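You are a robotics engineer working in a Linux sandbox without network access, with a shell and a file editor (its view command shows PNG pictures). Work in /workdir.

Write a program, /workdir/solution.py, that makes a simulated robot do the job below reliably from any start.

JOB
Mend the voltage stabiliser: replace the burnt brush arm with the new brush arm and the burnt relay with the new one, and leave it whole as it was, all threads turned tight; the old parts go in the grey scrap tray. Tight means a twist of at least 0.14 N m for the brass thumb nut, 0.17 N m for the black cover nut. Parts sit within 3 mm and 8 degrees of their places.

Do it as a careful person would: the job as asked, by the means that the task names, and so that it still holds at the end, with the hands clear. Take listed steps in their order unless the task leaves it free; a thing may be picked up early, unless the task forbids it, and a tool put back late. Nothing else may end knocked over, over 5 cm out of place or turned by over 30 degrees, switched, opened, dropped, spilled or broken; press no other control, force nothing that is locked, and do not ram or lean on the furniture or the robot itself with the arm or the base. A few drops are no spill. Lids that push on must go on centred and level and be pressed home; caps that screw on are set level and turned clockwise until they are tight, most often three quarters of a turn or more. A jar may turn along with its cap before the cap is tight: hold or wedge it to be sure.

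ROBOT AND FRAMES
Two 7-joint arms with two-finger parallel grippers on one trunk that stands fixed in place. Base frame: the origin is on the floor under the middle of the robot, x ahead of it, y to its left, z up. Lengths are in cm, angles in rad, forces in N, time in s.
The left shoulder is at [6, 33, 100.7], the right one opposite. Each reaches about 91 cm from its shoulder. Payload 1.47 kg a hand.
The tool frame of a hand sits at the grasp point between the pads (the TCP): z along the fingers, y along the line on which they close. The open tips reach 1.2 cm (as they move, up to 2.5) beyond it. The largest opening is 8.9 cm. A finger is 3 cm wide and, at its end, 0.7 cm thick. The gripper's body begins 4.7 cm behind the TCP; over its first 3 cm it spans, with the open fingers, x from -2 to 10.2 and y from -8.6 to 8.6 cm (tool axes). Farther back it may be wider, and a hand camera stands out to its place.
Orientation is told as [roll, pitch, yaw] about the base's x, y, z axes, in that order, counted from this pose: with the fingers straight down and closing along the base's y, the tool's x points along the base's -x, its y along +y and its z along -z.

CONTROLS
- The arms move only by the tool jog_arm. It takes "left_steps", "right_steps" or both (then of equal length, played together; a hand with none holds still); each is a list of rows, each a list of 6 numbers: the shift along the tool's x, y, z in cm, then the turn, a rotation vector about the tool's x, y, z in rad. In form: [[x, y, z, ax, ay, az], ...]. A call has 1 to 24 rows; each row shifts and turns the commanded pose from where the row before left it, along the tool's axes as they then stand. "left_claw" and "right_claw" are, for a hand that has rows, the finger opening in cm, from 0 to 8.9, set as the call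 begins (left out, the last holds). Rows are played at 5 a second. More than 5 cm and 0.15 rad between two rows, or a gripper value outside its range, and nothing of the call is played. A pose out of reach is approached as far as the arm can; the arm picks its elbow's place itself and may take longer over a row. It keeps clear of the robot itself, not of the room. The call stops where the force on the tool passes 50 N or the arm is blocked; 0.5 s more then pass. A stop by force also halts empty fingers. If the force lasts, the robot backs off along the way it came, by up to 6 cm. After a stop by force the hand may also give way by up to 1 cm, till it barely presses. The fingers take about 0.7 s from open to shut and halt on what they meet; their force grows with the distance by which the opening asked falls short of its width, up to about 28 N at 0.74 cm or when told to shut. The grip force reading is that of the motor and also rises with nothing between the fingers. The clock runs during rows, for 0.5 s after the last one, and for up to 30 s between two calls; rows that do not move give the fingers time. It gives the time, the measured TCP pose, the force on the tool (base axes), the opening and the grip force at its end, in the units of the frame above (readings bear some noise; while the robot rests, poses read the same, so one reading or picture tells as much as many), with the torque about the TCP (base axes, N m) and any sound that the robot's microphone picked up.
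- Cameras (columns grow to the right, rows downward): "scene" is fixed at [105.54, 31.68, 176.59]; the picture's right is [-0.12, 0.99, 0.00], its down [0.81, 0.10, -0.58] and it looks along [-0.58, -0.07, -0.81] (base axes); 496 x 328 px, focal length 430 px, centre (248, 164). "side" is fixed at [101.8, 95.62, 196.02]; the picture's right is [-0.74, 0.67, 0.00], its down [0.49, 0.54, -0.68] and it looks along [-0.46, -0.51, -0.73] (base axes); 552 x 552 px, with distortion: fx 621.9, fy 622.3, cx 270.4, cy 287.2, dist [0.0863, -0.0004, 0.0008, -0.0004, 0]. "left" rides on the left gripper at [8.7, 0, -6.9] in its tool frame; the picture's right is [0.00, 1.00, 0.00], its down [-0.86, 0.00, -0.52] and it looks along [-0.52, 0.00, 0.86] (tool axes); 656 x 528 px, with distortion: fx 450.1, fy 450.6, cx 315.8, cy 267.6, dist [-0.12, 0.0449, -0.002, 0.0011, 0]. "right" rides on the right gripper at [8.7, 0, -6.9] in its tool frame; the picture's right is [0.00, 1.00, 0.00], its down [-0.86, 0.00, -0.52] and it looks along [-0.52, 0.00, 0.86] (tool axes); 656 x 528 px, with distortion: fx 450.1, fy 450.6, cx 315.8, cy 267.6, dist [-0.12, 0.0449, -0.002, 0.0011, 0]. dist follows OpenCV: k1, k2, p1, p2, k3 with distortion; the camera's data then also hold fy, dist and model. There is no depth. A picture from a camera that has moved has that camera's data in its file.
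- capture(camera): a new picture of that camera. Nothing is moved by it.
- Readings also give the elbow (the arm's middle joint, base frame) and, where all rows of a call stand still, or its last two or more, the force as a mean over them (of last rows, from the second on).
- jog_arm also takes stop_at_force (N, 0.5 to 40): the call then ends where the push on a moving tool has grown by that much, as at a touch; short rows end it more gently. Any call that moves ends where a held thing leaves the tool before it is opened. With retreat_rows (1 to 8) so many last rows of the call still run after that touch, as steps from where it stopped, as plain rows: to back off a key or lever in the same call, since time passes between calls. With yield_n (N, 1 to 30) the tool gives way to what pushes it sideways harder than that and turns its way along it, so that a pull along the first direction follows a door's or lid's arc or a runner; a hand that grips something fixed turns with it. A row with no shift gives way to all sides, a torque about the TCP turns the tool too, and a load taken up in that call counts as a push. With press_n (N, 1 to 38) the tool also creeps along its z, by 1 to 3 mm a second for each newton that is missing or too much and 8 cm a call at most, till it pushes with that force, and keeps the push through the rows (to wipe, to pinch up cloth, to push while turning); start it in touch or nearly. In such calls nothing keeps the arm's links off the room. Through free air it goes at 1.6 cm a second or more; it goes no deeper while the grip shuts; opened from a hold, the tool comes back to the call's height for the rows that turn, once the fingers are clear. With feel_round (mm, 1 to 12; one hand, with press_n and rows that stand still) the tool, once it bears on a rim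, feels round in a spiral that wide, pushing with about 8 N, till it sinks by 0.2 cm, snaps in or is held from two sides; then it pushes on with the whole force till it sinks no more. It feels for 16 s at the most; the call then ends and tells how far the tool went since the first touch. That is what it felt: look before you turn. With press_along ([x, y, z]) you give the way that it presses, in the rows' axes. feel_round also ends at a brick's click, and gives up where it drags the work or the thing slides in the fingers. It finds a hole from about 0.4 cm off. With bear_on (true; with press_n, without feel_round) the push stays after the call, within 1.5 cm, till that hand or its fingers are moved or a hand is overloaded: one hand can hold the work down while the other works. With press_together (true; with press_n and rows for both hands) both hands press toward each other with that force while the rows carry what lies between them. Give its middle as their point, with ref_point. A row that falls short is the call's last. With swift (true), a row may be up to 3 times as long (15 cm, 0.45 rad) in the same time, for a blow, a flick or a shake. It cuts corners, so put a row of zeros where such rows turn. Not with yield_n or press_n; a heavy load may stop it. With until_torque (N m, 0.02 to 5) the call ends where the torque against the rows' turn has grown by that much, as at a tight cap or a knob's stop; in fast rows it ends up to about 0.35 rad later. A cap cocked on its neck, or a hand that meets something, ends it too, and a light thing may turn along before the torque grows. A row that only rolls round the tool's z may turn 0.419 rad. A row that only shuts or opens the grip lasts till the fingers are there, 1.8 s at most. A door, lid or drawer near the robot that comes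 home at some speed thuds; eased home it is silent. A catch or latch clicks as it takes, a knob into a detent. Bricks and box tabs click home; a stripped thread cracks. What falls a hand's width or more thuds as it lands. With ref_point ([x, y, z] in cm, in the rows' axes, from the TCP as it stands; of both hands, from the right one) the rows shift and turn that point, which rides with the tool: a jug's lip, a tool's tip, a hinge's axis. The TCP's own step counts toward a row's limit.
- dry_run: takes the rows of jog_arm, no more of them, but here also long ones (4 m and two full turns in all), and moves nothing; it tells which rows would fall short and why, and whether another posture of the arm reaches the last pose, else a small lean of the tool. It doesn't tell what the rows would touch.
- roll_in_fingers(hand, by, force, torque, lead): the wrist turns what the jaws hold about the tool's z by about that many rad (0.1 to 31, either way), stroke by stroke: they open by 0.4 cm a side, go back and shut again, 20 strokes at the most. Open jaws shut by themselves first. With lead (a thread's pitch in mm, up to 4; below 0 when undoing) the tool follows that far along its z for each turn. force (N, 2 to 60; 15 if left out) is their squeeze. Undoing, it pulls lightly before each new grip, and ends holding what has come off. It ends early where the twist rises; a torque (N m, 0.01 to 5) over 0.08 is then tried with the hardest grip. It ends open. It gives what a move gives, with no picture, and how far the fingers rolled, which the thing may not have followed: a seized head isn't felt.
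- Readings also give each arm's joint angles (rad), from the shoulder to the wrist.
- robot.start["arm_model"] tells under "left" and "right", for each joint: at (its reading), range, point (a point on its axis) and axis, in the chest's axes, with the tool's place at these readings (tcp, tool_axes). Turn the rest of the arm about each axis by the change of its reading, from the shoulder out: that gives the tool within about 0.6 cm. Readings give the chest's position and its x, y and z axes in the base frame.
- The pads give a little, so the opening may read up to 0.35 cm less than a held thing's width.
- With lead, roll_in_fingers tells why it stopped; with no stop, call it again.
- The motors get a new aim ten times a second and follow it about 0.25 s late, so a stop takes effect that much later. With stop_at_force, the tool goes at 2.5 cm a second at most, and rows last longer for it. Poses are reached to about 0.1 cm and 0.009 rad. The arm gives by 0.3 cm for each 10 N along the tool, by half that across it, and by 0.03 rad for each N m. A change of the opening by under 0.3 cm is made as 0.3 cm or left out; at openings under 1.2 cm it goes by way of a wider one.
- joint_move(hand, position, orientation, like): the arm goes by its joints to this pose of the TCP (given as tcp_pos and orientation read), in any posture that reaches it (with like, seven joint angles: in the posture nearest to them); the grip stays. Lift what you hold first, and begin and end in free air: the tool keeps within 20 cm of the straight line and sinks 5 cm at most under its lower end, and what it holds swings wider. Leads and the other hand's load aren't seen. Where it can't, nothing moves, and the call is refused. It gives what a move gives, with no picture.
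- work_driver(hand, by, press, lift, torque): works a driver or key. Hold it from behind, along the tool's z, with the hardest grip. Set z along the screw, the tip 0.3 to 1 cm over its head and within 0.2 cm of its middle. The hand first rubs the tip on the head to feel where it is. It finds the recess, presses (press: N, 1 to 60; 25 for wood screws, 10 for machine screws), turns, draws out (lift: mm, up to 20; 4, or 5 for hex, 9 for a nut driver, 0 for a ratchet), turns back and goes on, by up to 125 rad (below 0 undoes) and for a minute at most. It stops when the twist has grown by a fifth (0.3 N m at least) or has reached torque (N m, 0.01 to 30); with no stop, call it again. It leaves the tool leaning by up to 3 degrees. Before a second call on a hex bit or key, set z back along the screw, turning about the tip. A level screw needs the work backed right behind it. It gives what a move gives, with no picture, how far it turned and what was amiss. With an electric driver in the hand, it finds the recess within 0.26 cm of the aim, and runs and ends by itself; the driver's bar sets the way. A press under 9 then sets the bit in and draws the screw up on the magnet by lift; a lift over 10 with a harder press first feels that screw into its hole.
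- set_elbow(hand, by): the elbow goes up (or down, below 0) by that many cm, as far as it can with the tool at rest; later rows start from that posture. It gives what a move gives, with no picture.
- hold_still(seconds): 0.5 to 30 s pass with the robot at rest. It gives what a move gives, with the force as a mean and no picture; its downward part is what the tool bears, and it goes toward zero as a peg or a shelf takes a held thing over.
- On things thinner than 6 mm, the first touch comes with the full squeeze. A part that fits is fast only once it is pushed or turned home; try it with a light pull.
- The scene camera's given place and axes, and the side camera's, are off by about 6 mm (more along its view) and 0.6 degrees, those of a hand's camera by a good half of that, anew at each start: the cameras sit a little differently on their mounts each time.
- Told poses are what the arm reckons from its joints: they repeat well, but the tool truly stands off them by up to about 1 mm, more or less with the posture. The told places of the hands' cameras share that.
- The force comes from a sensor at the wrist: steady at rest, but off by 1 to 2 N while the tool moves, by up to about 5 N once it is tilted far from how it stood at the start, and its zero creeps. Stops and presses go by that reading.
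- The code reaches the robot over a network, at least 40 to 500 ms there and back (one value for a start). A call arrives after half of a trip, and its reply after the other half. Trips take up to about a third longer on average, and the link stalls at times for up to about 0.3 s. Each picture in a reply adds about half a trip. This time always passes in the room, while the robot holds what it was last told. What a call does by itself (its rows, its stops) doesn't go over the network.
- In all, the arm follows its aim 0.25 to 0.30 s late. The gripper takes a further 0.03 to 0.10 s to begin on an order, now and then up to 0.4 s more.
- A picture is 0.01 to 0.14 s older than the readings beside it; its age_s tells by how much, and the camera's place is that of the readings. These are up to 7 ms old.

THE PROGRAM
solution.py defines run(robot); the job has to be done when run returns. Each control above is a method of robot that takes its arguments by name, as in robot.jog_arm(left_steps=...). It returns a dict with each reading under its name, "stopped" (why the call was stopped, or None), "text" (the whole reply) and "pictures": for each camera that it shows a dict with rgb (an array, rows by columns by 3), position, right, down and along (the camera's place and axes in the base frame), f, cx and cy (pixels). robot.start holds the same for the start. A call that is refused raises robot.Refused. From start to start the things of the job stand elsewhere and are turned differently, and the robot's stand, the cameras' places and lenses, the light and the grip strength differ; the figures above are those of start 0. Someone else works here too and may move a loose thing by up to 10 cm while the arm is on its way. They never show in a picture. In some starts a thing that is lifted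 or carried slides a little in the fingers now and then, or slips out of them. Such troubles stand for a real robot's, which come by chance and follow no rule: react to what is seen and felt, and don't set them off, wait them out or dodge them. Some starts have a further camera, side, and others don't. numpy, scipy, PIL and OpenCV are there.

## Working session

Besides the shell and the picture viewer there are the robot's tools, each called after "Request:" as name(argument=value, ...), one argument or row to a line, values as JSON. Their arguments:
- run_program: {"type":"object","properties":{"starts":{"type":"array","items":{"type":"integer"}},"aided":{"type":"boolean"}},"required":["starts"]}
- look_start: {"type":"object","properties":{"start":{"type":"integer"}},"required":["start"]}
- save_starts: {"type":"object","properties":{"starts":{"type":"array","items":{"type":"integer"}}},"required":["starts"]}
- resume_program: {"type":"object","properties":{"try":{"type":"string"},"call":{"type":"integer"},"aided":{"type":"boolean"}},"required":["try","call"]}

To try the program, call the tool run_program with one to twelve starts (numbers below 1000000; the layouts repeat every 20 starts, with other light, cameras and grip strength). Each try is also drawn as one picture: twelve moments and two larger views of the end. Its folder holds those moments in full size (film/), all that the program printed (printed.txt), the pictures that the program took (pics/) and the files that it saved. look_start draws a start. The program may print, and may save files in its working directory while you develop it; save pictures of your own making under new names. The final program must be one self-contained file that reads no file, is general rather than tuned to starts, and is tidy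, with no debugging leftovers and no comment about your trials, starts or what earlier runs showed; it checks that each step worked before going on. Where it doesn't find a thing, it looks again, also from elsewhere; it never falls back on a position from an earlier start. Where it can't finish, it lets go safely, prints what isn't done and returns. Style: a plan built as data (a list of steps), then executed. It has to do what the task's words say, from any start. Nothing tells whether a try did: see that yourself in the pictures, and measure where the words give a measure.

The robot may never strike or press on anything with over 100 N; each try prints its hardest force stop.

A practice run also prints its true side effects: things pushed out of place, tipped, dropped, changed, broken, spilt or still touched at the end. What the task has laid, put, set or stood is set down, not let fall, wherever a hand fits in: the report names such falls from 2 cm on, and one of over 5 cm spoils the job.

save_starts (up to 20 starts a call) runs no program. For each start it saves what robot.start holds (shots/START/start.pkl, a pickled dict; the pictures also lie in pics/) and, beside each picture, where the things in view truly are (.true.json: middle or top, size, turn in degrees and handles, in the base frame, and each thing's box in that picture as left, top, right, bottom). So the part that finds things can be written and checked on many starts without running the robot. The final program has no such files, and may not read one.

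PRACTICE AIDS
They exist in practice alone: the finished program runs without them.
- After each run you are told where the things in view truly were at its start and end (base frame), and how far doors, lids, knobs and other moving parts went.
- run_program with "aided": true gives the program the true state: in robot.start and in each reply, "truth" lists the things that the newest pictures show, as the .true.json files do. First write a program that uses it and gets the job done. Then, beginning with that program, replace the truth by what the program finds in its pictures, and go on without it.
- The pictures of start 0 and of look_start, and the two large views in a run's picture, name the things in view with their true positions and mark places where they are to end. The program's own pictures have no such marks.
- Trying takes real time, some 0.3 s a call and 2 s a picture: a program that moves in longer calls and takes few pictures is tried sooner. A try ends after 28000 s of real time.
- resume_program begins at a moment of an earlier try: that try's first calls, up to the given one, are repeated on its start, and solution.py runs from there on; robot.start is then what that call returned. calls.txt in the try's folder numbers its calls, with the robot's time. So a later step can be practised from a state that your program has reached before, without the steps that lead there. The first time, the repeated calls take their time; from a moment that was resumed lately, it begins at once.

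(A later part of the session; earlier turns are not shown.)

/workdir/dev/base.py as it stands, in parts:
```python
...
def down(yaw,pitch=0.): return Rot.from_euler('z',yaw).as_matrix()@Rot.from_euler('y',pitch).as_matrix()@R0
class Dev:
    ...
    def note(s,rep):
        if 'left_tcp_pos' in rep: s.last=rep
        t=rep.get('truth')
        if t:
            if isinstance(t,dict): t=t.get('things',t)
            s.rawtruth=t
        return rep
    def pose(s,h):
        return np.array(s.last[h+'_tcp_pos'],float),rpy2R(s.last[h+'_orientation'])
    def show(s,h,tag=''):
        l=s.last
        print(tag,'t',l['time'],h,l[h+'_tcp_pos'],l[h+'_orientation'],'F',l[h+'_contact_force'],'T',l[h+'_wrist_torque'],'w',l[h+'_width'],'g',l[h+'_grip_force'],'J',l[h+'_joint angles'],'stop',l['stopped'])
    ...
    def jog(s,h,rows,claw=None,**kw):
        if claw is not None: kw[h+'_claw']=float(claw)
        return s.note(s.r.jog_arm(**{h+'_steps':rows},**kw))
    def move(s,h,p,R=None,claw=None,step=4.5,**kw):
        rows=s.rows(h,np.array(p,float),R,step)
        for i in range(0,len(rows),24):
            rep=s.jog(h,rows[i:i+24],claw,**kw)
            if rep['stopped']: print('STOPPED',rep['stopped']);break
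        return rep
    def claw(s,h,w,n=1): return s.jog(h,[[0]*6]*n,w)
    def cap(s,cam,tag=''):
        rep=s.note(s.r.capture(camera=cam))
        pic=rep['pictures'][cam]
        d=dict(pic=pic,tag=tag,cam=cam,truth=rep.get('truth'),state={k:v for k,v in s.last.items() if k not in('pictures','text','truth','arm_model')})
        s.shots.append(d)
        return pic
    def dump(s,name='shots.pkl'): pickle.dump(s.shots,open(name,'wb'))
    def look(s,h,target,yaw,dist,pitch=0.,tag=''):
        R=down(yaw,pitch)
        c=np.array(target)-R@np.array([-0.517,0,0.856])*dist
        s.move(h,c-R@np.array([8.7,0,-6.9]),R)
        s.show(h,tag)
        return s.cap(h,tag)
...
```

Request:
run_program(
  starts=[0],
  aided=true,
)

```text
start 0: the program ran to its end; ended at 31 s after 24 calls; force stops 0; side effects: none; picture: runs/002_start0/film.png
truly, at the start (base frame, cm): voltage stabiliser middle [60.1, 28.0, 81.1], turned -65.0 degrees; new brush arm middle [63.4, 2.1, 77.6], turned -81.0 degrees; red steel cover middle [60.1, 28.0, 82.4], turned -65.0 degrees; new relay middle [69.3, 3.2, 78.9], turned -81.0 degrees; black cover nut middle [66.7, 23.3, 85.8], turned -65.0 degrees; black cover nut middle [53.5, 32.6, 85.8], turned -65.0 degrees; scrap top [64.7, -14.5, 76.4], turned -77.0 degrees; green spares tray middle [66.3, 2.7, 76.8], turned -81.0 degrees; grey scrap tray middle [64.7, -14.5, 77.4], turned -77.0 degrees
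truly, at the end (base frame, cm): voltage stabiliser middle [60.1, 28.0, 81.1], turned -65.0 degrees; new brush arm middle [63.4, 2.1, 77.6], turned -81.0 degrees; red steel cover middle [60.1, 28.0, 82.4], turned -65.0 degrees; new relay middle [69.3, 3.2, 78.9], turned -81.0 degrees; black cover nut middle [66.7, 23.3, 85.8], turned -65.0 degrees; black cover nut middle [53.5, 32.6, 85.8], turned -65.0 degrees; scrap top [64.7, -14.5, 76.4], turned -77.0 degrees; grey scrap tray middle [64.7, -14.5, 77.4], turned -77.0 degrees; green spares tray middle [66.3, 2.7, 76.8], turned -81.0 degrees; white solvent dish middle [84.0, -19.0, 77.7], turned -90.0 degrees; steel parts dish middle [92.0, -8.0, 77.0], turned -90.0 degrees; soldering iron cord middle [87.1, 38.5, 76.7]; large screwdriver middle [96.0, 43.5, 77.1], turned -15.0 degrees; alcohol bottle middle [100.0, -19.5, 81.8], turned -90.0 degrees; spliced stiff wire middle [102.2, -9.4, 76.3], turned -82.0 degrees
, [0.0, 1.0, -0.0001], [0.0, 0.0001, 1.0]]
dict_keys(['stopped', 'text', 'time', 'left_tcp_pos', 'left_orientation', 'left_contact_force', 'left_wrist_torque', 'left_width', 'left_grip_force', 'left_joint angles', 'left_elbow', 'right_tcp_pos', 'right_orientation', 'right_contact_force', 'right_wrist_torque', 'right_width', 'right_grip_force', 'right_joint angles', 'right_elbow', "left joints allow a turn about the tool's z of", 'chest position', 'chest axes', 'truth', 'pictures']) dict_keys([])
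S t 5.2 left [54.77, 25.64, 102.17] [-0.005, 0.002, 0.435] F [0.1, 0.4, -0.2] T [-0.06, 0.02, 0.0] w 8.89 g 0.0 J [-1.789, -0.991, 1.293, 1.747, 0.953, 1.703, 3.058] stop None
taken dict_keys(['stopped', 'text', 'taken', 'truth', 'pictures'])
S t 8.9 left [60.18, 27.95, 101.24] [0.0, 0.325, 0.438] F [-0.3, 0.0, -0.2] T [-0.01, -0.04, 0.01] w 8.89 g 0.0 J [-2.508, -1.325, 1.112, 1.072, 1.532, 2.41, 3.063] stop None
S t 12.9 left [58.16, 32.27, 100.33] [-0.005, -0.002, -1.144] F [0.0, 0.0, -0.4] T [0.0, -0.01, 0.0] w 8.89 g 0.0 J [-2.251, -1.531, 0.958, 1.628, 1.482, 2.185, 1.22] stop None
S t 15.5 left [58.72, 30.73, 100.35] [0.0, 0.002, -0.597] F [0.1, 0.7, -0.3] T [-0.1, 0.01, 0.0] w 8.89 g 0.0 J [-2.241, -1.538, 0.949, 1.606, 1.503, 2.189, 1.806] stop None
S t 17.4 left [58.72, 30.75, 100.34] [0.0, 0.002, -0.599] F [0.1, 0.5, -0.3] T [-0.08, 0.02, 0.0] w 8.89 g 0.0 J [-2.241, -1.538, 0.949, 1.606, 1.503, 2.189, 1.805] stop None
G t 19.2 right [39.08, -2.66, 106.44] [0.0, 0.002, -0.002] F [-0.2, 0.2, 0.0] T [-0.03, -0.03, 0.01] w 8.89 g 0.0 J [1.143, -0.112, -0.377, 1.876, -0.04, 1.37, -2.363] stop None
G t 21.1 right [39.08, -2.66, 106.44] [0.0, 0.002, -0.002] F [-0.2, 0.0, 0.0] T [0.01, -0.03, 0.0] w 8.89 g 0.0 J [1.143, -0.112, -0.377, 1.876, -0.04, 1.37, -2.363] stop None
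G t 22.8 right [39.08, -2.66, 106.44] [0.0, 0.002, -0.002] F [-0.2, 0.1, 0.0] T [-0.02, -0.03, 0.0] w 8.89 g 0.1 J [1.143, -0.112, -0.377, 1.876, -0.04, 1.37, -2.363] stop None
G t 24.7 right [39.08, -2.66, 106.44] [0.0, 0.002, -0.002] F [-0.2, 0.3, 0.1] T [-0.04, -0.04, 0.0] w 8.89 g 0.0 J [1.143, -0.112, -0.377, 1.876, -0.04, 1.37, -2.363] stop None
G t 26.6 right [39.08, -2.66, 106.44] [0.0, 0.002, -0.002] F [-0.2, 0.1, 0.1] T [-0.02, -0.03, 0.0] w 8.89 g 0.1 J [1.143, -0.112, -0.377, 1.876, -0.04, 1.37, -2.363] stop None
X t 30.4 right [61.02, -14.93, 90.7] [0.0, 0.0, 0.152] F [0.0, 0.0, 0.1] T [-0.01, 0.01, 0.0] w 8.89 g 0.0 J [0.527, 0.428, -0.25, 1.665, 0.117, 1.065, -3.053] stop None
```

```bash
cd /workdir/runs/002_start0; ls -R . | head -60; cat calls.txt | cut -c1-250; head -c 5000 printed.txt
```

```text
.:
calls.txt
film
film.png
pics
printed.txt
shots.pkl
solution.py

./film:
00_0s.png
01_5s.png
02_5s.png
03_13s.png
04_13s.png
05_19s.png
06_19s.png
07_25s.png
08_25s.png
09_30s.png
10_30s.png
11_31s.png

./pics:
000_left.json
000_left.png
000_right.json
000_right.png
000_scene.json
000_scene.png
000_side.json
000_side.png
004_left.json
004_left.png
005_left.json
005_left.png
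007_left.json
007_left.png
010_left.json
010_left.png
012_left.json
012_left.png
014_left.json
014_left.png
017_right.json
017_right.png
019_right.json
019_right.png
021_right.json
021_right.png
024_right.json
024_right.png
026_right.json
026_right.png
029_right.json
029_right.png
1 2.6 s jog_arm
2 5.2 s jog_arm
3 5.7 s capture
4 6.4 s capture
5 8.9 s jog_arm
6 9.4 s capture
7 12.9 s jog_arm
8 13.3 s capture
9 15.5 s jog_arm
10 15.9 s capture
11 17.4 s jog_arm
12 17.9 s capture
13 19.2 s jog_arm
14 19.7 s capture
15 21.1 s jog_arm
16 21.5 s capture
17 22.8 s jog_arm
18 23.3 s capture
19 24.7 s jog_arm
20 25.2 s capture
21 26.6 s jog_arm
22 27.0 s capture
23 30.4 s jog_arm
24 30.9 s capture
<class 'list'> [{'name': 'voltage stabiliser', 'centre': [60.1, 28.0, 81.1], 'size': [16.4, 12.0, 10.2], 'yaw': -65.0, 'tilt': 0, 'foot_top_z': [76.0, 86.2]}, {'name': 'new brush arm', 'centre': [63.4, 2.1, 77.6], 'size': [4.9, 1.6, 1.6], 'yaw': -81.0, 'tilt': 0, 'foot_top_z': [76.8, 78.4]}, {'name': 'red steel cover', 'centre': [60.1, 28.0, 82.4], 'size': [17.1, 12.2, 11.2], 'yaw': -65.0, 'tilt': 0, 'foot_top_z': [76.8, 88.0]}, {'name': 'new relay', 'centre': [69.3, 3.2, 78.9], 'size': [2.8, 2.1, 4.1], 'yaw': -81.0, 'tilt': 0, 'foot_top_z': [76.9, 81.0]}, {'name': 'black cover nut', 'centre': [66.7, 23.3, 85.8], 'size': [2.4, 2.3, 1.6], 'yaw': -65.0, 'tilt': 0, 'foot_top_z': [85.0, 86.6]}, {'name': 'black cover nut', 'centre': [53.5, 32.6, 85.8], 'size': [2.4, 2.3, 1.6], 'yaw': -65.0, 'tilt': 0, 'foot_top_z': [85.0, 86.6]}, {'name': 'scrap', 'top': [64.7, -14.5, 76.4], 'size': [12.4, 10.4], 'yaw': -77.0}, {'name': 'green spares tray', 'centre': [66.3, 2.7, 76.8], 'size': [11.0, 14.0, 1.6], 'yaw': -81.0, 'tilt': 0, 'foot_top_z': [76.0, 77.6]}, {'name': 'grey scrap tray', 'centre': [64.7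, -14.5, 77.4], 'size': [13.0, 11.0, 2.8], 'yaw': -77.0, 'tilt': 0, 'foot_top_z': [76.0, 78.8]}]
['Refused', 'start']
time: 2.6
left_tcp_pos: [45.01, 35.01, 108.0]
left_orientation: [0.004, 0.003, 0.0]
left_contact_force: [0.1, 0.6, 0.1]
left_wrist_torque: [-0.08, 0.01, 0.0]
left_width: 8.89
left_grip_force: 0.0
left_joint angles: [-1.302, -0.604, 0.923, 1.991, 0.466, 1.548, 2.656]
left_elbow: [6.28, 18.41, 126.59]
right_tcp_pos: [39.07, -2.65, 106.44]
right_orientation: [0.0, 0.002, -0.002]
right_contact_force: [-0.2, -0.1, -0.1]
right_wrist_torque: [0.03, -0.03, -0.01]
right_width: 8.89
right_grip_force: 0.1
right_joint angles: [1.143, -0.112, -0.377, 1.876, -0.04, 1.37, -2.363]
right_elbow: [8.39, -32.4, 130.39]
left joints allow a turn about the tool's z of: [6.109, -1.047]
chest position: [-0.0, 0.0, 100.7]
chest axes: [[1.0, 0.0, 0.0], [0.0, 1.0, -0.0001], [0.0, 0.0001, 1.0]]
dict_keys(['stopped', 'text', 'time', 'left_tcp_pos', 'left_orientation', 'left_contact_force', 'left_wrist_torque', 'left_width', 'left_grip_force', 'left_joint angles', 'left_elbow', 'right_tcp_pos', 'right_orientation', 'right_contact_force', 'right_wrist_torque', 'right_width', 'right_grip_force', 'right_joint angles', 'right_elbow', "left joints allow a turn about the tool's z of", 'chest position', 'chest axes', 'truth', 'pictures']) dict_keys([])
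S t 5.2 left [54.77, 25.64, 102.17] [-0.005, 0.002, 0.435] F [0.1, 0.4, -0.2] T [-0.06, 0.02, 0.0] w 8.89 g 0.0 J [-1.789, -0.991, 1.293, 1.747, 0.953, 1.703, 3.058] stop None
taken dict_keys(['stopped', 'text', 'taken', 'truth', 'pictures'])
S t 8.9 left [60.18, 27.95, 101.24] [0.0, 0.325, 0.438] F [-0.3, 0.0, -0.2] T [-0.01, -0.04, 0.01] w 8.89 g 0.0 J [-2.508, -1.325, 1.112, 1.072, 1.532, 2.41, 3.063] stop None
S t 12.9 left [58.16, 32.27, 100.33] [-0.005, -0.002, -1.144] F [0.0, 0.0, -0.4] T [0.0, -0.01, 0.0] w 8.89 g 0.0 J [-2.251, -1.531, 0.958, 1.628, 1.482, 2.185, 1.22] stop None
S t 15.5 left [58.72, 30.73, 100.35] [0.0, 0.002, -0.597] F [0.1, 0.7, -0.3] T [-0.1, 0.01, 0.0] w 8.89 g 0.0 J [-2.241, -1.538, 0.949, 1.606, 1.503, 2.189, 1.806] stop None
S t 17.4 left [58.72, 30.75, 100.34] [0.0, 0.002, -0.599] F [0.1, 0.5, -0.3] T [-0.08, 0.02, 0.0] w 8.89 g 0.0 J [-2.241, -1.538, 0.949, 1.606, 1.503, 2.189, 1.805] stop None
G t 19.2 right [39.08, -2.66, 106.44] [0.0, 0.002, -0.002] F [-0.2, 0.2, 0.0] T [-0.03, -0.03, 0.01] w 8.89 g 0.0 J [1.143, -0.112, -0.377, 1.876, -0.04, 1.37, -2.363] stop None
G t 21.1 right [39.08, -2.66, 106.44] [0.0, 0.002, -0.002] F [-0.2, 0.0, 0.0] T [0.01, -0.03, 0.0] w 8.89 g 0.0 J [1.143, -0.112, -0.377, 1.876, -0.04, 1.37, -2.363] stop None
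G t 22.8 right [39.08, -2.66, 106.44] [0.0, 0.002, -0.002] F [-0.2, 0.1, 0.0] T [-0.02, -0.03, 0.0] w 8.89 g 0.1 J [1.143, -0.112, -0.377, 1.876, -0.04, 1.37, -2.363] stop None
G t 24.7 right [39.08, -2.66, 106.44] [0.0, 0.002, -0.002] F [-0.2, 0.3, 0.1] T [-0.04, -0.04, 0.0] w 8.89 g 0.0 J [1.143, -0.112, -0.377, 1.876, -0.04, 1.37, -2.363] stop None
G t 26.6 right [39.08, -2.66, 106.44] [0.0, 0.002, -0.002] F [-0.2, 0.1, 0.1] T [-0.02, -0.03, 0.0] w 8.89 g 0.1 J [1.143, -0.112, -0.377, 1.876, -0.04, 1.37, -2.363] stop None
X t 30.4 right [61.02, -14.93, 90.7] [0.0, 0.0, 0.152] F [0.0, 0.0, 0.1] T [-0.01, 0.01, 0.0] w 8.89 g 0.0 J [0.527, 0.428, -0.25, 1.665, 0.117, 1.065, -3.053] stop None
```

View /workdir/runs/002_start0/film.png

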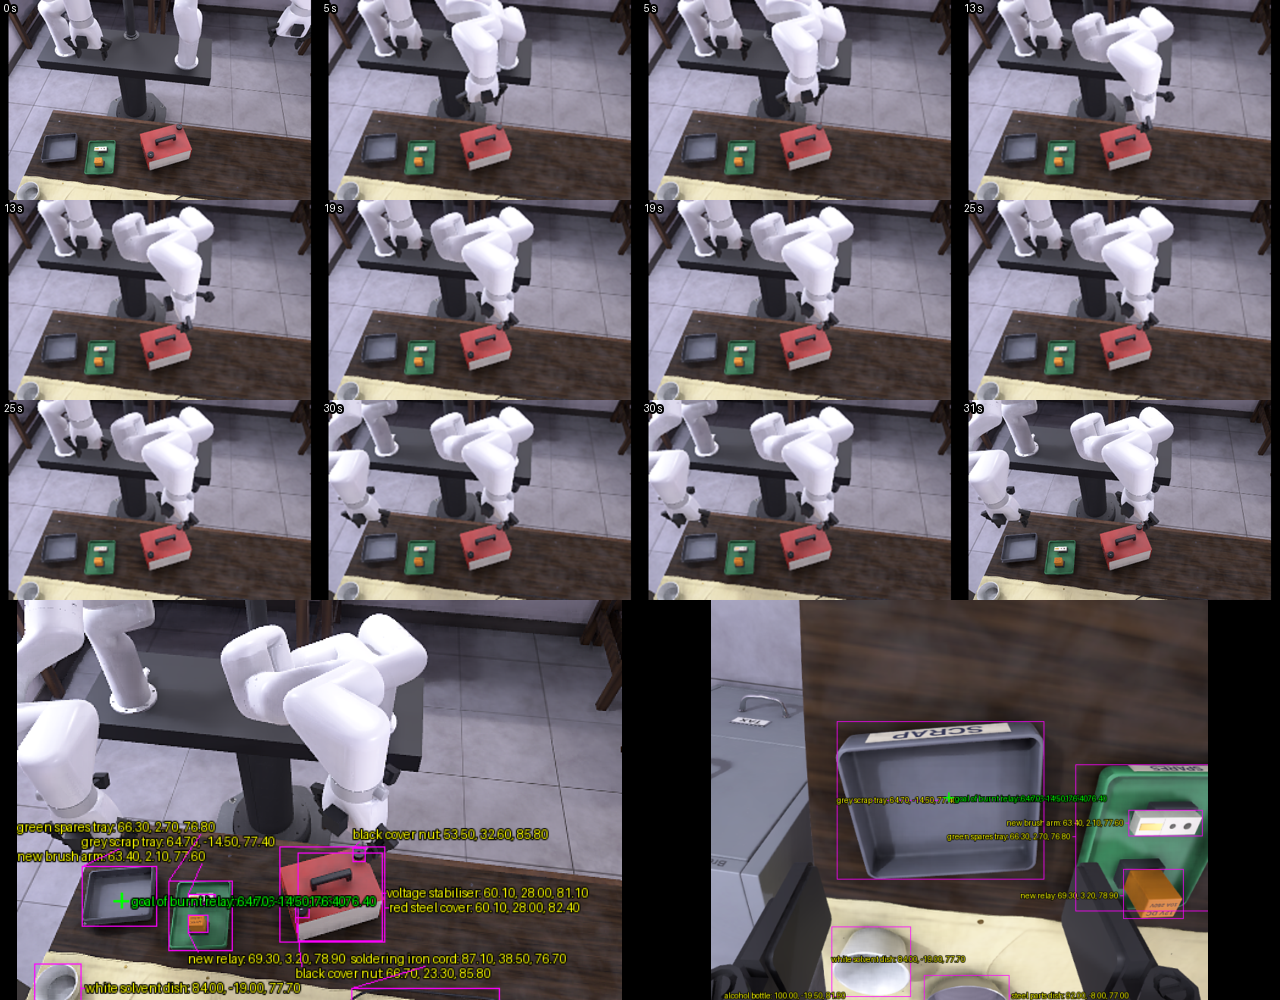

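```bash
cd /workdir/dev; cat > mont.py <<'EOF'
import sys
from PIL import Image, ImageDraw
out=sys.argv[1]; cols=int(sys.argv[2]); fs=sys.argv[3:]
ims=[Image.open(f).convert('RGB') for f in fs]
w=max(i.width for i in ims);h=max(i.height for i in ims)
W=Image.new('RGB',(w*cols,h*((len(ims)+cols-1)//cols)))
for k,(i,f) in enumerate(zip(ims,fs)):
    ImageDraw.Draw(i).text((3,3),f.split('/')[-1],fill=(255,255,0))
    W.paste(i,((k%cols)*w,(k//cols)*h))
W.save(out)
EOF
P=../runs/002_start0/pics; python3 mont.py ../pics/m.png 2 $P/004_left.png $P/007_left.png $P/010_left.png $P/029_right.png
```

```text
(no output)
```

View /workdir/pics/m.png

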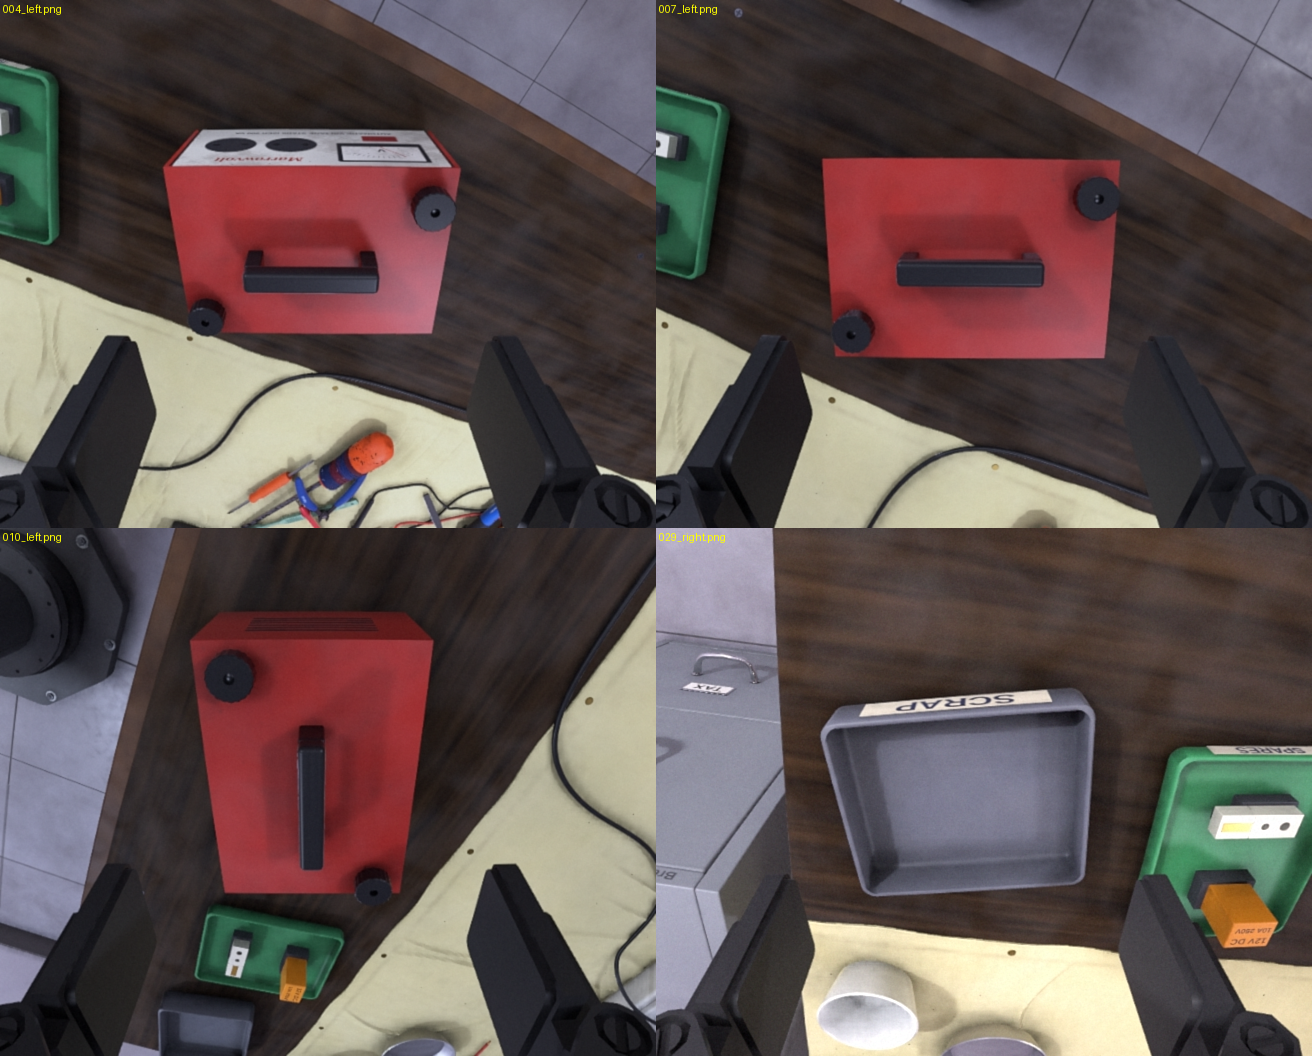

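```bash
cd /workdir/dev && cat > e2.py <<'EOF'
def short(rep):
    skip=('left_','right_','chest','time')
    print('  >>',' | '.join(l for l in rep['text'].split('\n') if not l.startswith(skip)))
def run(robot):
    d=Dev(robot)
    d.move('left',[45,50,105])
    d.move('left',[55,50,84],down(0))
    for w in [8.9,7,5,3.5,2.3,1.3,0]:
        d.claw('left',w,4)
        d.move('left',[55,50,80],down(0))
        d.cap('left','w%s'%w)
        r=d.move('left',[55,50,76.5],down(0),step=0.15,stop_at_force=3)
        d.show('left','touch %s'%w); short(r)
        r=d.note(robot.hold_still(seconds=0.5)); d.show('left','hold')
        d.move('left',[55,50,81],down(0))
    d.move('left',[55,50,95],down(0),claw=4)
    d.move('left',[53.5,32.6,95],down(-0.6),claw=4)
    d.cap('left','above nut')
    d.move('left',[53.5,32.6,87.8],down(-0.6),stop_at_force=5)
    d.show('left','at nut')
    d.cap('left','at nut')
    r=d.note(robot.roll_in_fingers(hand='left',by=-31,force=20,lead=-1.0))
    d.show('left','rolled'); short(r); print(r.keys())
    d.cap('left','rolled')
    d.dump()
EOF
cat base.py e2.py > ../solution.py
```

```text
(no output)
```

Request:
run_program(
  starts=[0],
  aided=true,
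)

```text
start 0: the program ran to its end; ended at 156 s after 51 calls; force stops 0; side effects: none; picture: runs/003_start0/film.png
truly, at the start (base frame, cm): voltage stabiliser middle [60.1, 28.0, 81.1], turned -65.0 degrees; new brush arm middle [63.4, 2.1, 77.6], turned -81.0 degrees; red steel cover middle [60.1, 28.0, 82.4], turned -65.0 degrees; new relay middle [69.3, 3.2, 78.9], turned -81.0 degrees; black cover nut middle [66.7, 23.3, 85.8], turned -65.0 degrees; black cover nut middle [53.5, 32.6, 85.8], turned -65.0 degrees; scrap top [64.7, -14.5, 76.4], turned -77.0 degrees; green spares tray middle [66.3, 2.7, 76.8], turned -81.0 degrees; grey scrap tray middle [64.7, -14.5, 77.4], turned -77.0 degrees
truly, at the end (base frame, cm): voltage stabiliser middle [60.1, 28.0, 81.1], turned -65.0 degrees; new brush arm middle [63.4, 2.1, 77.6], turned -81.0 degrees; red steel cover middle [60.1, 28.0, 82.4], turned -65.0 degrees; new relay middle [69.3, 3.2, 78.9], turned -81.0 degrees; black cover nut middle [66.7, 23.3, 85.8], turned -65.0 degrees; black cover nut middle [53.5, 32.6, 86.0], turned -68.0 degrees; scrap top [64.7, -14.5, 76.4], turned -77.0 degrees; green spares tray middle [66.3, 2.7, 76.8], turned -81.0 degrees; soldering iron cord middle [87.1, 38.5, 76.7]; large screwdriver middle [96.0, 43.5, 77.1], turned -15.0 degrees; grey scrap tray middle [64.7, -14.5, 77.4], turned -77.0 degrees
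truly, parts that move: iron temperature wheel turns from -125 (shut) to 125 (open) degrees: 25 at the start, 25 to 25 on the way, 25 at the end; tweezer leaf turns from 0 (shut) to 3 (open) degrees: 3.2 at the start, 3.2 to 3.2 on the way, 3.2 at the end
7, 78.57] [-0.002, -0.002, -0.002] F [-0.2, 0.1, 0.0] T [-0.01, -0.05, 0.0] w 1.27 g 0.0 J [-0.595, 0.442, 0.269, 2.04, -0.178, 0.681, 2.929] stop stopped in row 11 (left hand): the force on the tool changed by as much as was asked; the commanded pose now lies on the row's line, as far along as the tool got
  >> left joints allow a turn about the tool's z of: [6.283, -0.873] | stopped in row 11 (left hand): the force on the tool changed by as much as was asked; the commanded pose now lies on the row's line, as far along as the tool got
hold t 67.3 left [55.03, 50.07, 78.57] [-0.002, -0.002, -0.002] F [-0.3, 0.1, -0.1] T [-0.02, -0.04, 0.0] w 1.27 g 0.0 J [-0.595, 0.442, 0.269, 2.04, -0.178, 0.681, 2.929] stop None
STOPPED stopped in row 12 (left hand): the force on the tool changed by as much as was asked; the commanded pose now lies on the row's line, as far along as the tool got
touch 0 t 75.9 left [55.02, 50.03, 78.48] [0.0, 0.002, -0.003] F [0.0, 0.4, 0.4] T [-0.04, -0.01, 0.0] w 0.0 g 22.8 J [-0.579, 0.443, 0.255, 2.039, -0.173, 0.682, 2.925] stop stopped in row 12 (left hand): the force on the tool changed by as much as was asked; the commanded pose now lies on the row's line, as far along as the tool got
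  >> left joints allow a turn about the tool's z of: [6.283, -0.873] | stopped in row 12 (left hand): the force on the tool changed by as much as was asked; the commanded pose now lies on the row's line, as far along as the tool got
hold t 77.3 left [55.03, 50.03, 78.48] [0.0, 0.002, -0.003] F [0.1, 0.3, 0.0] T [-0.05, 0.01, 0.0] w 0.0 g 22.7 J [-0.579, 0.443, 0.255, 2.039, -0.173, 0.682, 2.925] stop None
at nut t 88.7 left [53.53, 32.59, 87.81] [0.0, 0.0, -0.599] F [0.3, 0.6, -0.3] T [-0.08, 0.04, 0.0] w 4.0 g 0.0 J [-0.379, 0.14, 0.398, 2.155, -0.072, 0.857, 2.606] stop None
rolled t 155.2 left [53.51, 32.66, 87.97] [0.0, 0.002, -0.588] F [0.0, 0.2, -0.2] T [-0.03, -0.01, 0.0] w 3.51 g 0.1 J [-0.016, 0.127, 0.024, 2.154, -0.005, 0.864, 2.566] stop None
  >> fingers rolled: -12.584 | strokes: 6
dict_keys(['stopped', 'text', 'time', 'left_tcp_pos', 'left_orientation', 'left_contact_force', 'left_mean force', 'left_wrist_torque', 'left_width', 'left_grip_force', 'left_joint angles', 'left_elbow', 'right_tcp_pos', 'right_orientation', 'right_contact_force', 'right_mean force', 'right_wrist_torque', 'right_width', 'right_grip_force', 'right_joint angles', 'right_elbow', 'chest position', 'chest axes', 'fingers rolled', 'strokes', 'truth', 'pictures'])
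```

```bash
cd /workdir/runs/003_start0; grep -E '^(touch|hold)' printed.txt | cut -c1-150; tail -8 calls.txt; ls pics | grep png; cd ../../dev; P=../runs/003_start0/pics;  python3 mont.py ../pics/m.png 3 $(ls $P/*left.png | tail -9)
```

```text
touch 8.9 t 14.9 left [55.01, 49.99, 77.27] [0.0, 0.0, 0.0] F [0.2, 0.4, 0.1] T [-0.06, 0.02, 0.0] w 8.89 g 0.0 J [-0.66, 0.48, 0.335, 2.04, -0.251, 0
hold t 16.4 left [55.01, 49.99, 77.27] [0.0, 0.0, 0.0] F [0.2, 0.4, 0.0] T [-0.06, 0.04, 0.0] w 8.89 g 0.0 J [-0.66, 0.48, 0.337, 2.04, -0.253, 0.66, 
touch 7 t 26.0 left [55.01, 49.99, 77.91] [0.0, 0.0, 0.0] F [0.0, 0.4, 0.4] T [-0.03, -0.01, 0.0] w 6.99 g 0.1 J [-0.646, 0.463, 0.323, 2.04, -0.23, 0
hold t 27.4 left [55.02, 49.97, 77.91] [0.0, 0.0, 0.0] F [-0.1, 0.2, 0.1] T [-0.03, -0.01, 0.0] w 6.99 g 0.1 J [-0.646, 0.463, 0.323, 2.04, -0.23, 0.6
touch 5 t 36.3 left [54.99, 50.01, 78.35] [-0.002, 0.0, -0.002] F [0.2, 0.1, 0.6] T [-0.01, 0.01, 0.0] w 4.99 g 0.1 J [-0.634, 0.452, 0.311, 2.04, -0.
hold t 37.7 left [54.99, 50.01, 78.35] [-0.002, 0.0, -0.002] F [0.0, 0.0, 0.7] T [0.0, 0.02, 0.01] w 4.99 g 0.0 J [-0.635, 0.452, 0.311, 2.04, -0.209,
touch 3.5 t 46.4 left [55.01, 50.0, 78.53] [-0.002, 0.0, -0.002] F [0.0, 0.4, 0.1] T [-0.06, 0.0, 0.0] w 3.48 g 0.1 J [-0.62, 0.447, 0.297, 2.039, -0.
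hold t 47.8 left [55.02, 50.0, 78.53] [-0.002, 0.0, -0.002] F [-0.1, 0.5, -0.1] T [-0.07, 0.0, 0.0] w 3.48 g 0.0 J [-0.621, 0.447, 0.297, 2.039, -0.19
touch 2.3 t 56.1 left [55.02, 50.01, 78.58] [-0.002, 0.0, -0.002] F [0.1, -0.1, 0.2] T [0.01, 0.04, 0.0] w 2.29 g 0.0 J [-0.607, 0.443, 0.283, 2.04, -
hold t 57.6 left [55.03, 50.02, 78.58] [-0.002, 0.0, -0.002] F [0.2, -0.1, -0.1] T [0.02, 0.03, 0.0] w 2.29 g 0.1 J [-0.607, 0.443, 0.283, 2.04, -0.18
touch 1.3 t 66.0 left [55.03, 50.07, 78.57] [-0.002, -0.002, -0.002] F [-0.2, 0.1, 0.0] T [-0.01, -0.05, 0.0] w 1.27 g 0.0 J [-0.595, 0.442, 0.269, 2.
hold t 67.3 left [55.03, 50.07, 78.57] [-0.002, -0.002, -0.002] F [-0.3, 0.1, -0.1] T [-0.02, -0.04, 0.0] w 1.27 g 0.0 J [-0.595, 0.442, 0.269, 2.04, 
touch 0 t 75.9 left [55.02, 50.03, 78.48] [0.0, 0.002, -0.003] F [0.0, 0.4, 0.4] T [-0.04, -0.01, 0.0] w 0.0 g 22.8 J [-0.579, 0.443, 0.255, 2.039, -0
hold t 77.3 left [55.03, 50.03, 78.48] [0.0, 0.002, -0.003] F [0.1, 0.3, 0.0] T [-0.05, 0.01, 0.0] w 0.0 g 22.7 J [-0.579, 0.443, 0.255, 2.039, -0.173
44 78.7 s jog_arm
45 81.3 s jog_arm
46 84.1 s jog_arm
47 84.6 s capture
48 88.7 s jog_arm
49 89.1 s capture
50 155.2 s roll_in_fingers
51 155.6 s capture
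000_left.png
000_right.png
000_scene.png
000_side.png
006_left.png
014_left.png
021_left.png
029_left.png
037_left.png
045_left.png
052_left.png
061_left.png
063_left.png
066_left.png
```

View /workdir/pics/m.png

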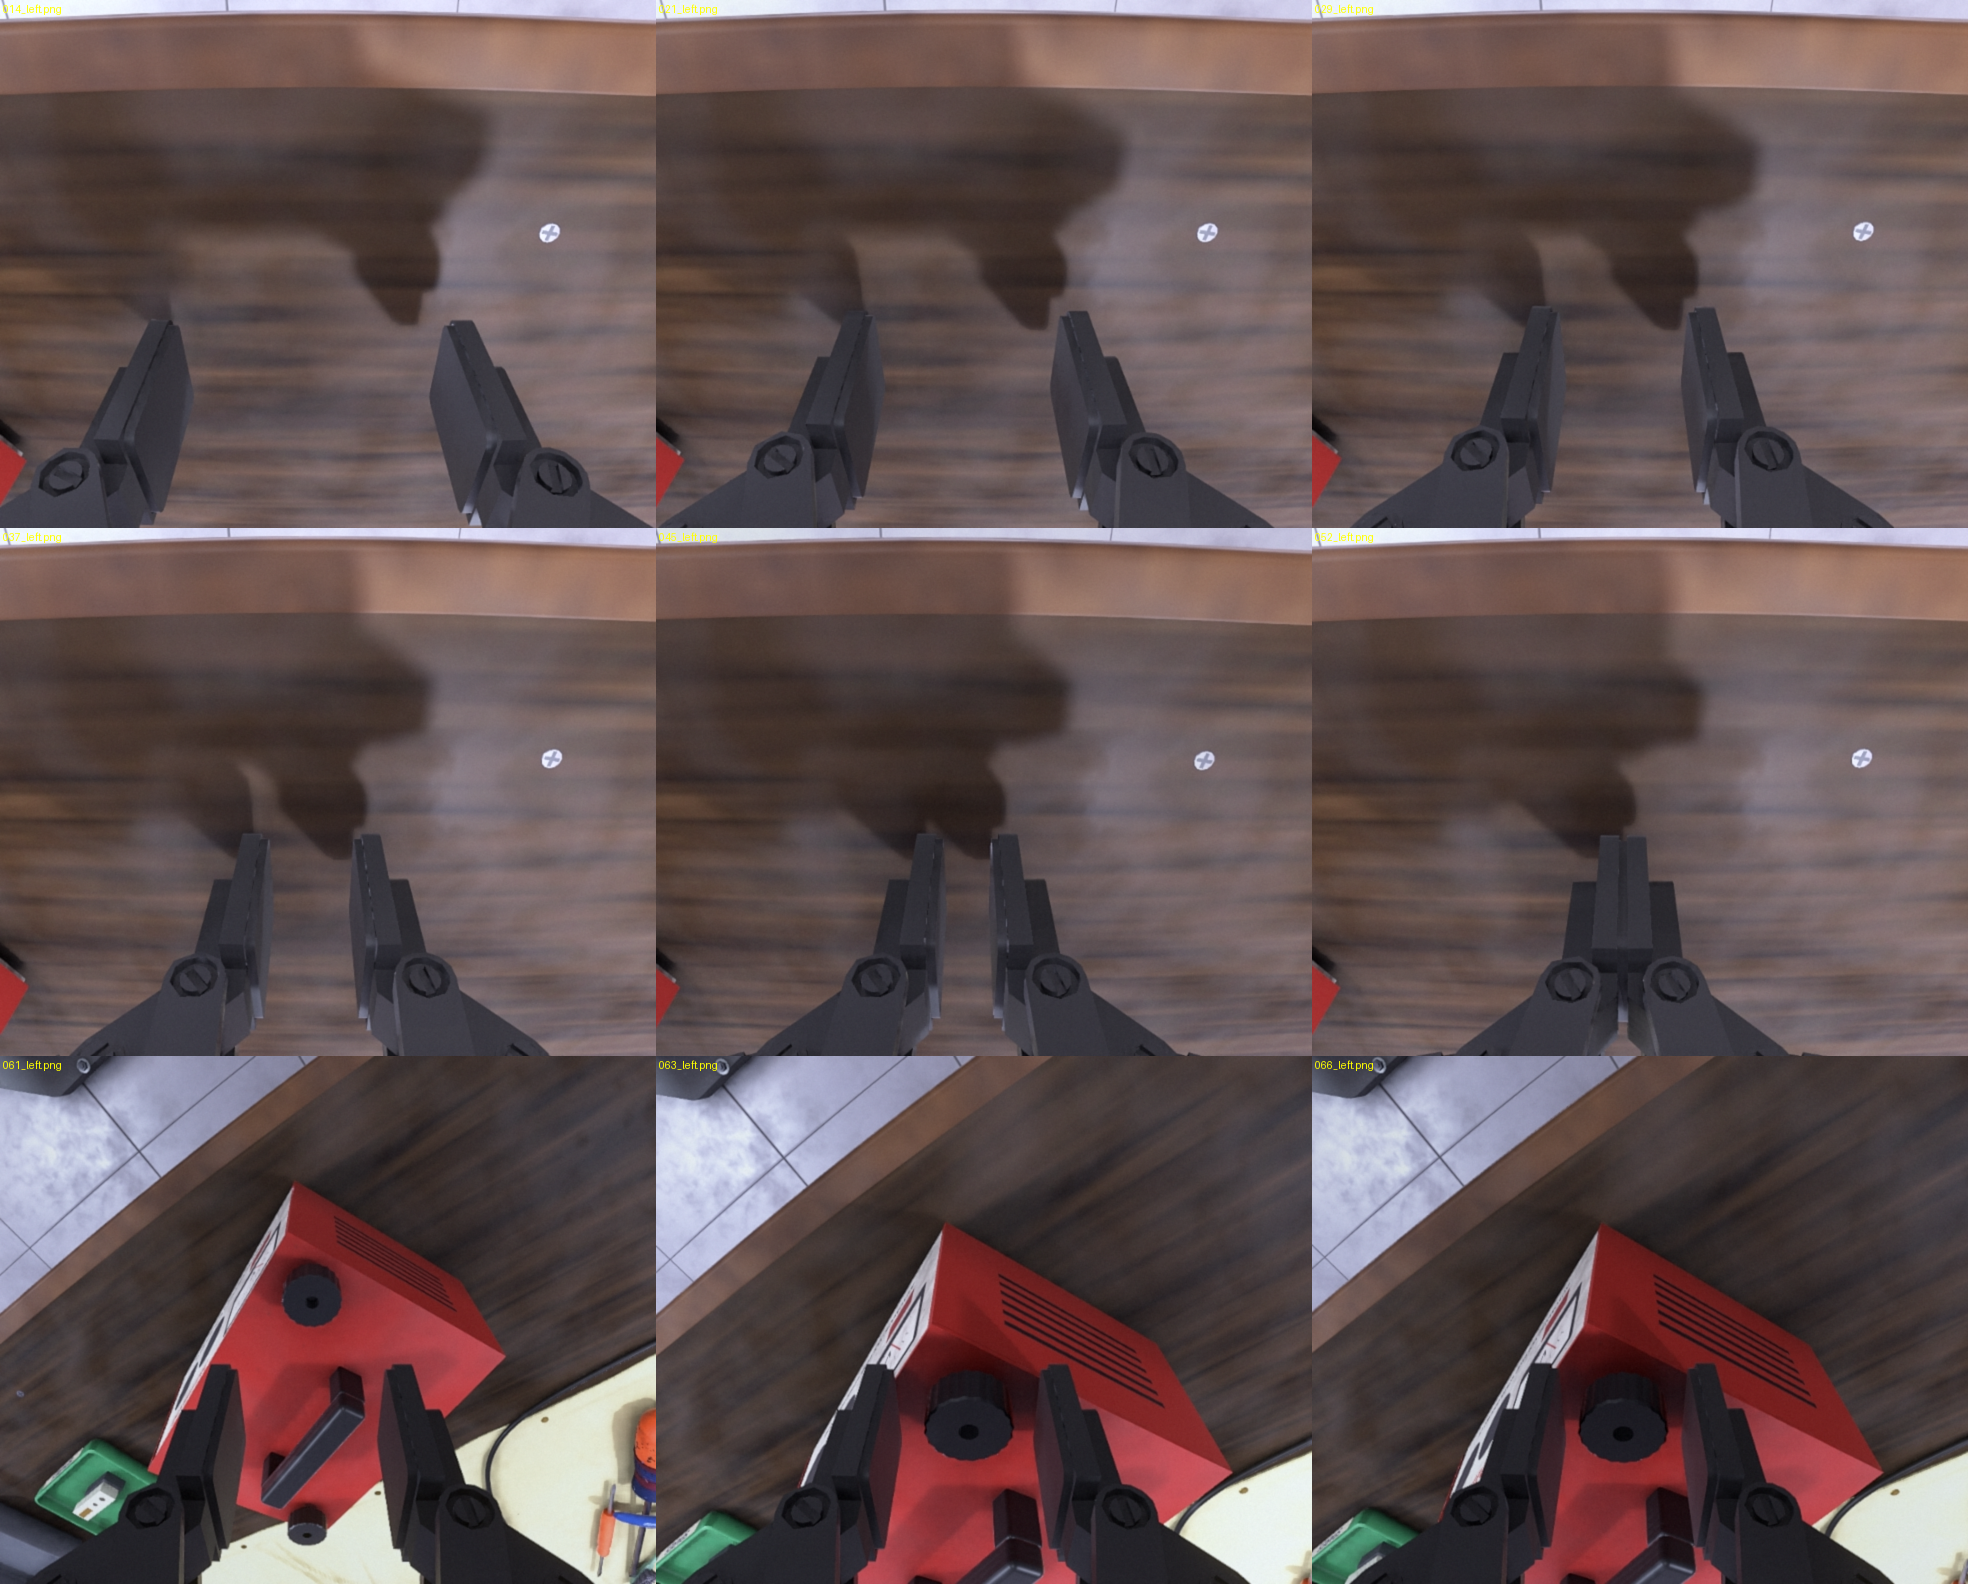

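```bash
cd /workdir/dev && cat >> base.py <<'EOF'
def short(rep):
    skip=('left_','right_','chest','time')
    print('  >>',' | '.join(l for l in rep['text'].split('\n') if not l.startswith(skip)))
def ptruth(rep,names=None):
    for t in rep.get('truth') or []:
        if t['name'] in ('soldering iron cord','large screwdriver','white solvent dish','steel parts dish'): continue
        if names is None or any(n in t['name'] for n in names): print('     T',{k:v for k,v in t.items() if k!='box'})
EOF
cat > e3.py <<'EOF'
def run(robot):
    d=Dev(robot)
    d.note(robot.hold_still(seconds=0.5))
    for i in range(8):
        r=d.note(robot.roll_in_fingers(hand='left',by=-31,force=20,lead=-1.0))
        d.show('left','rolled'); short(r); ptruth(r,['nut'])
        if r['left_width']<2.6: break
    d.cap('left','rolled')
    p,R=d.pose('left')
    d.move('left',p+[0,0,4])
    d.cap('left','lifted'); d.show('left')
    d.dump()
EOF
cat base.py e3.py > ../solution.py
```

```text
(no output)
```

Request:
resume_program(
  try="runs/003_start0",
  call=50,
  aided=true,
)

```text
start 0: the program ran to its end; ended at 274 s after 6 calls; force stops 0; side effects: vs nut1 is still touched; picture: runs/004_start0/film.png
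truly, at the start (base frame, cm): voltage stabiliser middle [60.1, 28.0, 81.1], turned -65.0 degrees; new brush arm middle [63.4, 2.1, 77.6], turned -81.0 degrees; red steel cover middle [60.1, 28.0, 82.4], turned -65.0 degrees; new relay middle [69.3, 3.2, 78.9], turned -81.0 degrees; black cover nut middle [66.7, 23.3, 85.8], turned -65.0 degrees; black cover nut middle [53.5, 32.6, 85.8], turned -65.0 degrees; scrap top [64.7, -14.5, 76.4], turned -77.0 degrees; green spares tray middle [66.3, 2.7, 76.8], turned -81.0 degrees; grey scrap tray middle [64.7, -14.5, 77.4], turned -77.0 degrees
truly, at the end (base frame, cm): voltage stabiliser middle [60.1, 28.0, 81.1], turned -65.0 degrees; new brush arm middle [63.4, 2.1, 77.6], turned -81.0 degrees; red steel cover middle [60.1, 28.0, 82.4], turned -65.0 degrees; new relay middle [69.3, 3.2, 78.9], turned -81.0 degrees; black cover nut middle [66.7, 23.3, 85.8], turned -65.0 degrees; black cover nut middle [53.5, 32.7, 90.8], turned -59.0 degrees; scrap top [64.7, -14.5, 76.4], turned -77.0 degrees; green spares tray middle [66.3, 2.7, 76.8], turned -81.0 degrees; soldering iron cord middle [87.1, 38.5, 76.7]; large screwdriver middle [96.0, 43.5, 77.1], turned -15.0 degrees; grey scrap tray middle [64.7, -14.5, 77.4], turned -77.0 degrees
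truly, parts that move: iron temperature wheel turns from -125 (shut) to 125 (open) degrees: 25 at the start, 25 to 25 on the way, 25 at the end; tweezer leaf turns from 0 (shut) to 3 (open) degrees: 3.2 at the start, 3.2 to 3.2 on the way, 3.2 at the end
rolled t 227.9 left [53.46, 32.67, 88.3] [-0.002, -0.007, -0.405] F [-0.2, 0.1, -0.2] T [-0.02, -0.03, 0.0] w 3.51 g 0.0 J [0.124, 0.117, -0.12, 2.157, 0.024, 0.862, 2.724] stop None
  >> fingers rolled: -15.882 | strokes: 6
     T {'name': 'black cover nut', 'centre': [66.7, 23.3, 85.8], 'size': [2.4, 2.3, 1.6], 'yaw': -65.0, 'tilt': 0, 'foot_top_z': [85.0, 86.6]}
     T {'name': 'black cover nut', 'centre': [53.5, 32.6, 86.2], 'size': [2.4, 2.3, 1.6], 'yaw': 121.0, 'tilt': 0, 'foot_top_z': [85.4, 87.0]}
rolled t 271.2 left [53.47, 32.65, 88.91] [0.009, 0.0, -0.403] F [-0.1, 0.1, -0.4] T [-0.02, -0.01, 0.0] w 2.29 g 27.9 J [0.141, 0.108, -0.133, 2.149, 0.009, 0.881, 2.742] stop it has come off its thread and is still held
  >> fingers rolled: -9.425 | strokes: 4 | stopped: it has come off its thread and is still held
     T {'name': 'black cover nut', 'centre': [66.7, 23.3, 85.8], 'size': [2.4, 2.3, 1.6], 'yaw': -65.0, 'tilt': 0, 'foot_top_z': [85.0, 86.6]}
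     T {'name': 'black cover nut', 'centre': [53.5, 32.6, 86.7], 'size': [2.4, 2.3, 1.6], 'yaw': -59.0, 'tilt': 0, 'foot_top_z': [85.9, 87.6]}
 t 273.1 left [53.42, 32.65, 92.91] [0.007, 0.002, -0.403] F [-0.8, 0.1, -0.3] T [-0.02, -0.11, 0.01] w 2.29 g 27.8 J [0.141, 0.054, -0.133, 2.093, 0.0, 0.995, 2.747] stop None
```

```bash
cd /workdir/dev && cat > e4.py <<'EOF'
import time
T0=time.time()
def rt(): return round(time.time()-T0,1)
def roll(d,h,a,claw=None,lead=0.,step=0.418,**kw):
    n=int(np.ceil(abs(a)/step))
    r=d.jog(h,[[0,0,lead*a/n/(2*np.pi),0,0,a/n]]*n,claw,**kw)
    return r
def room(d,h):
    j=d.last[h+'_joint angles'][6]
    s=-1 if h=='left' else 1
    return 2.9-s*j, -2.9-s*j
def undo(d,h,xy,z,swift):
    for k in range(9):
        a=room(d,h)[0]
        if swift:
            try: r=roll(d,h,a,3.3,step=1.25,swift=True)
            except robot_refused as e: print('REF',e); swift=False; r=roll(d,h,a,3.3)
        else: r=roll(d,h,a,3.3)
        d.show(h,'back %s'%rt()); 
        r=d.claw(h,0,1); d.show(h,'grip %s'%rt())
        r=roll(d,h,room(d,h)[1],lead=0.1); d.show(h,'turn %s'%rt()); short(r); ptruth(r,['nut','stabil'])
        if k>=3:
            p,R=d.pose(h)
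            r=d.jog(h,[[0,0,-0.2,0,0,0],[0]*6,[0]*6]); d.show(h,'pull %s'%rt())
            if r[h+'_contact_force'][2]>-2: return
            r=d.jog(h,[[0,0,0.2,0,0,0]])
        r=d.claw(h,3.3,1); d.show(h,'open %s'%rt())
def putdown(d,h,xy,z):
    p,R=d.pose(h)
    d.move(h,[p[0],p[1],93]); d.move(h,[*xy,93]); d.move(h,[*xy,z+0.8])
    r=d.move(h,[*xy,z-0.5],step=0.15,stop_at_force=3); d.show(h,'put %s'%rt()); 
    d.claw(h,3.6,2); r=d.move(h,[*xy,95]); ptruth(r,['nut'])
def run(robot):
    global robot_refused
    robot_refused=robot.Refused
    d=Dev(robot); h='left'
    d.move(h,[53.5,32.6,95],down(-0.6),claw=3.3)
    d.move(h,[53.5,32.6,87.85],down(-0.6),stop_at_force=5)
    d.show(h,'at nut %s'%rt())
    undo(d,h,None,None,False)
    putdown(d,h,[52,45],78.85)
    d.move(h,[66.7,23.3,95],claw=3.3)
    d.move(h,[66.7,23.3,87.85],stop_at_force=5)
    d.show(h,'at nut %s'%rt())
    undo(d,h,None,None,True)
    putdown(d,h,[58,45],78.85)
    y=np.radians(-65)
    d.move(h,[60.1,28,97],down(y),claw=3.5); d.cap(h,'over')
    d.move(h,[60.1,28,88.9],down(y),stop_at_force=5); d.cap(h,'handle')
    d.claw(h,0,3); d.show(h,'grip handle %s'%rt())
    for i in range(4):
        r=d.move(h,[60.1,28,88.9+3*(i+1)],down(y),step=0.7,stop_at_force=20); d.show(h,'lift'); ptruth(r,['cover','stabil'])
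    r=d.note(robot.hold_still(seconds=0.5)); d.show(h,'hold')
    d.cap(h,'lifted')
    d.move(h,[60,62,101],down(-np.pi/2))
    d.move(h,[60,62,89],down(-np.pi/2))
    d.move(h,[60,62,87],down(-np.pi/2),step=0.2,stop_at_force=4); d.show(h,'cover down %s'%rt())
    d.claw(h,4,2); r=d.move(h,[60,62,100]); ptruth(r)
    S=np.array([60.1,28,82.]); y=np.radians(-65+90)
    d.look(h,S,y-np.pi/2,24,0.,'S'); 
    d.claw(h,8.9,3)
    d.look(h,S,y-np.pi/2,24,0.35,'S'); ptruth(d.shots[-1])
    d.look(h,S,y-0.2,24,0.3,'S')
    d.look(h,S,y-0.2,20,0.,'S')
    d.look(h,S,y-1.0,22,0.,'S')
    d.look(h,S,y-2.2,22,0.,'S')
    d.look(h,S,y-np.pi,22,0.,'S')
    d.cap('scene','S')
    print(rt())
    d.dump()
EOF
cat base.py e4.py > ../solution.py
```

```text
(no output)
```

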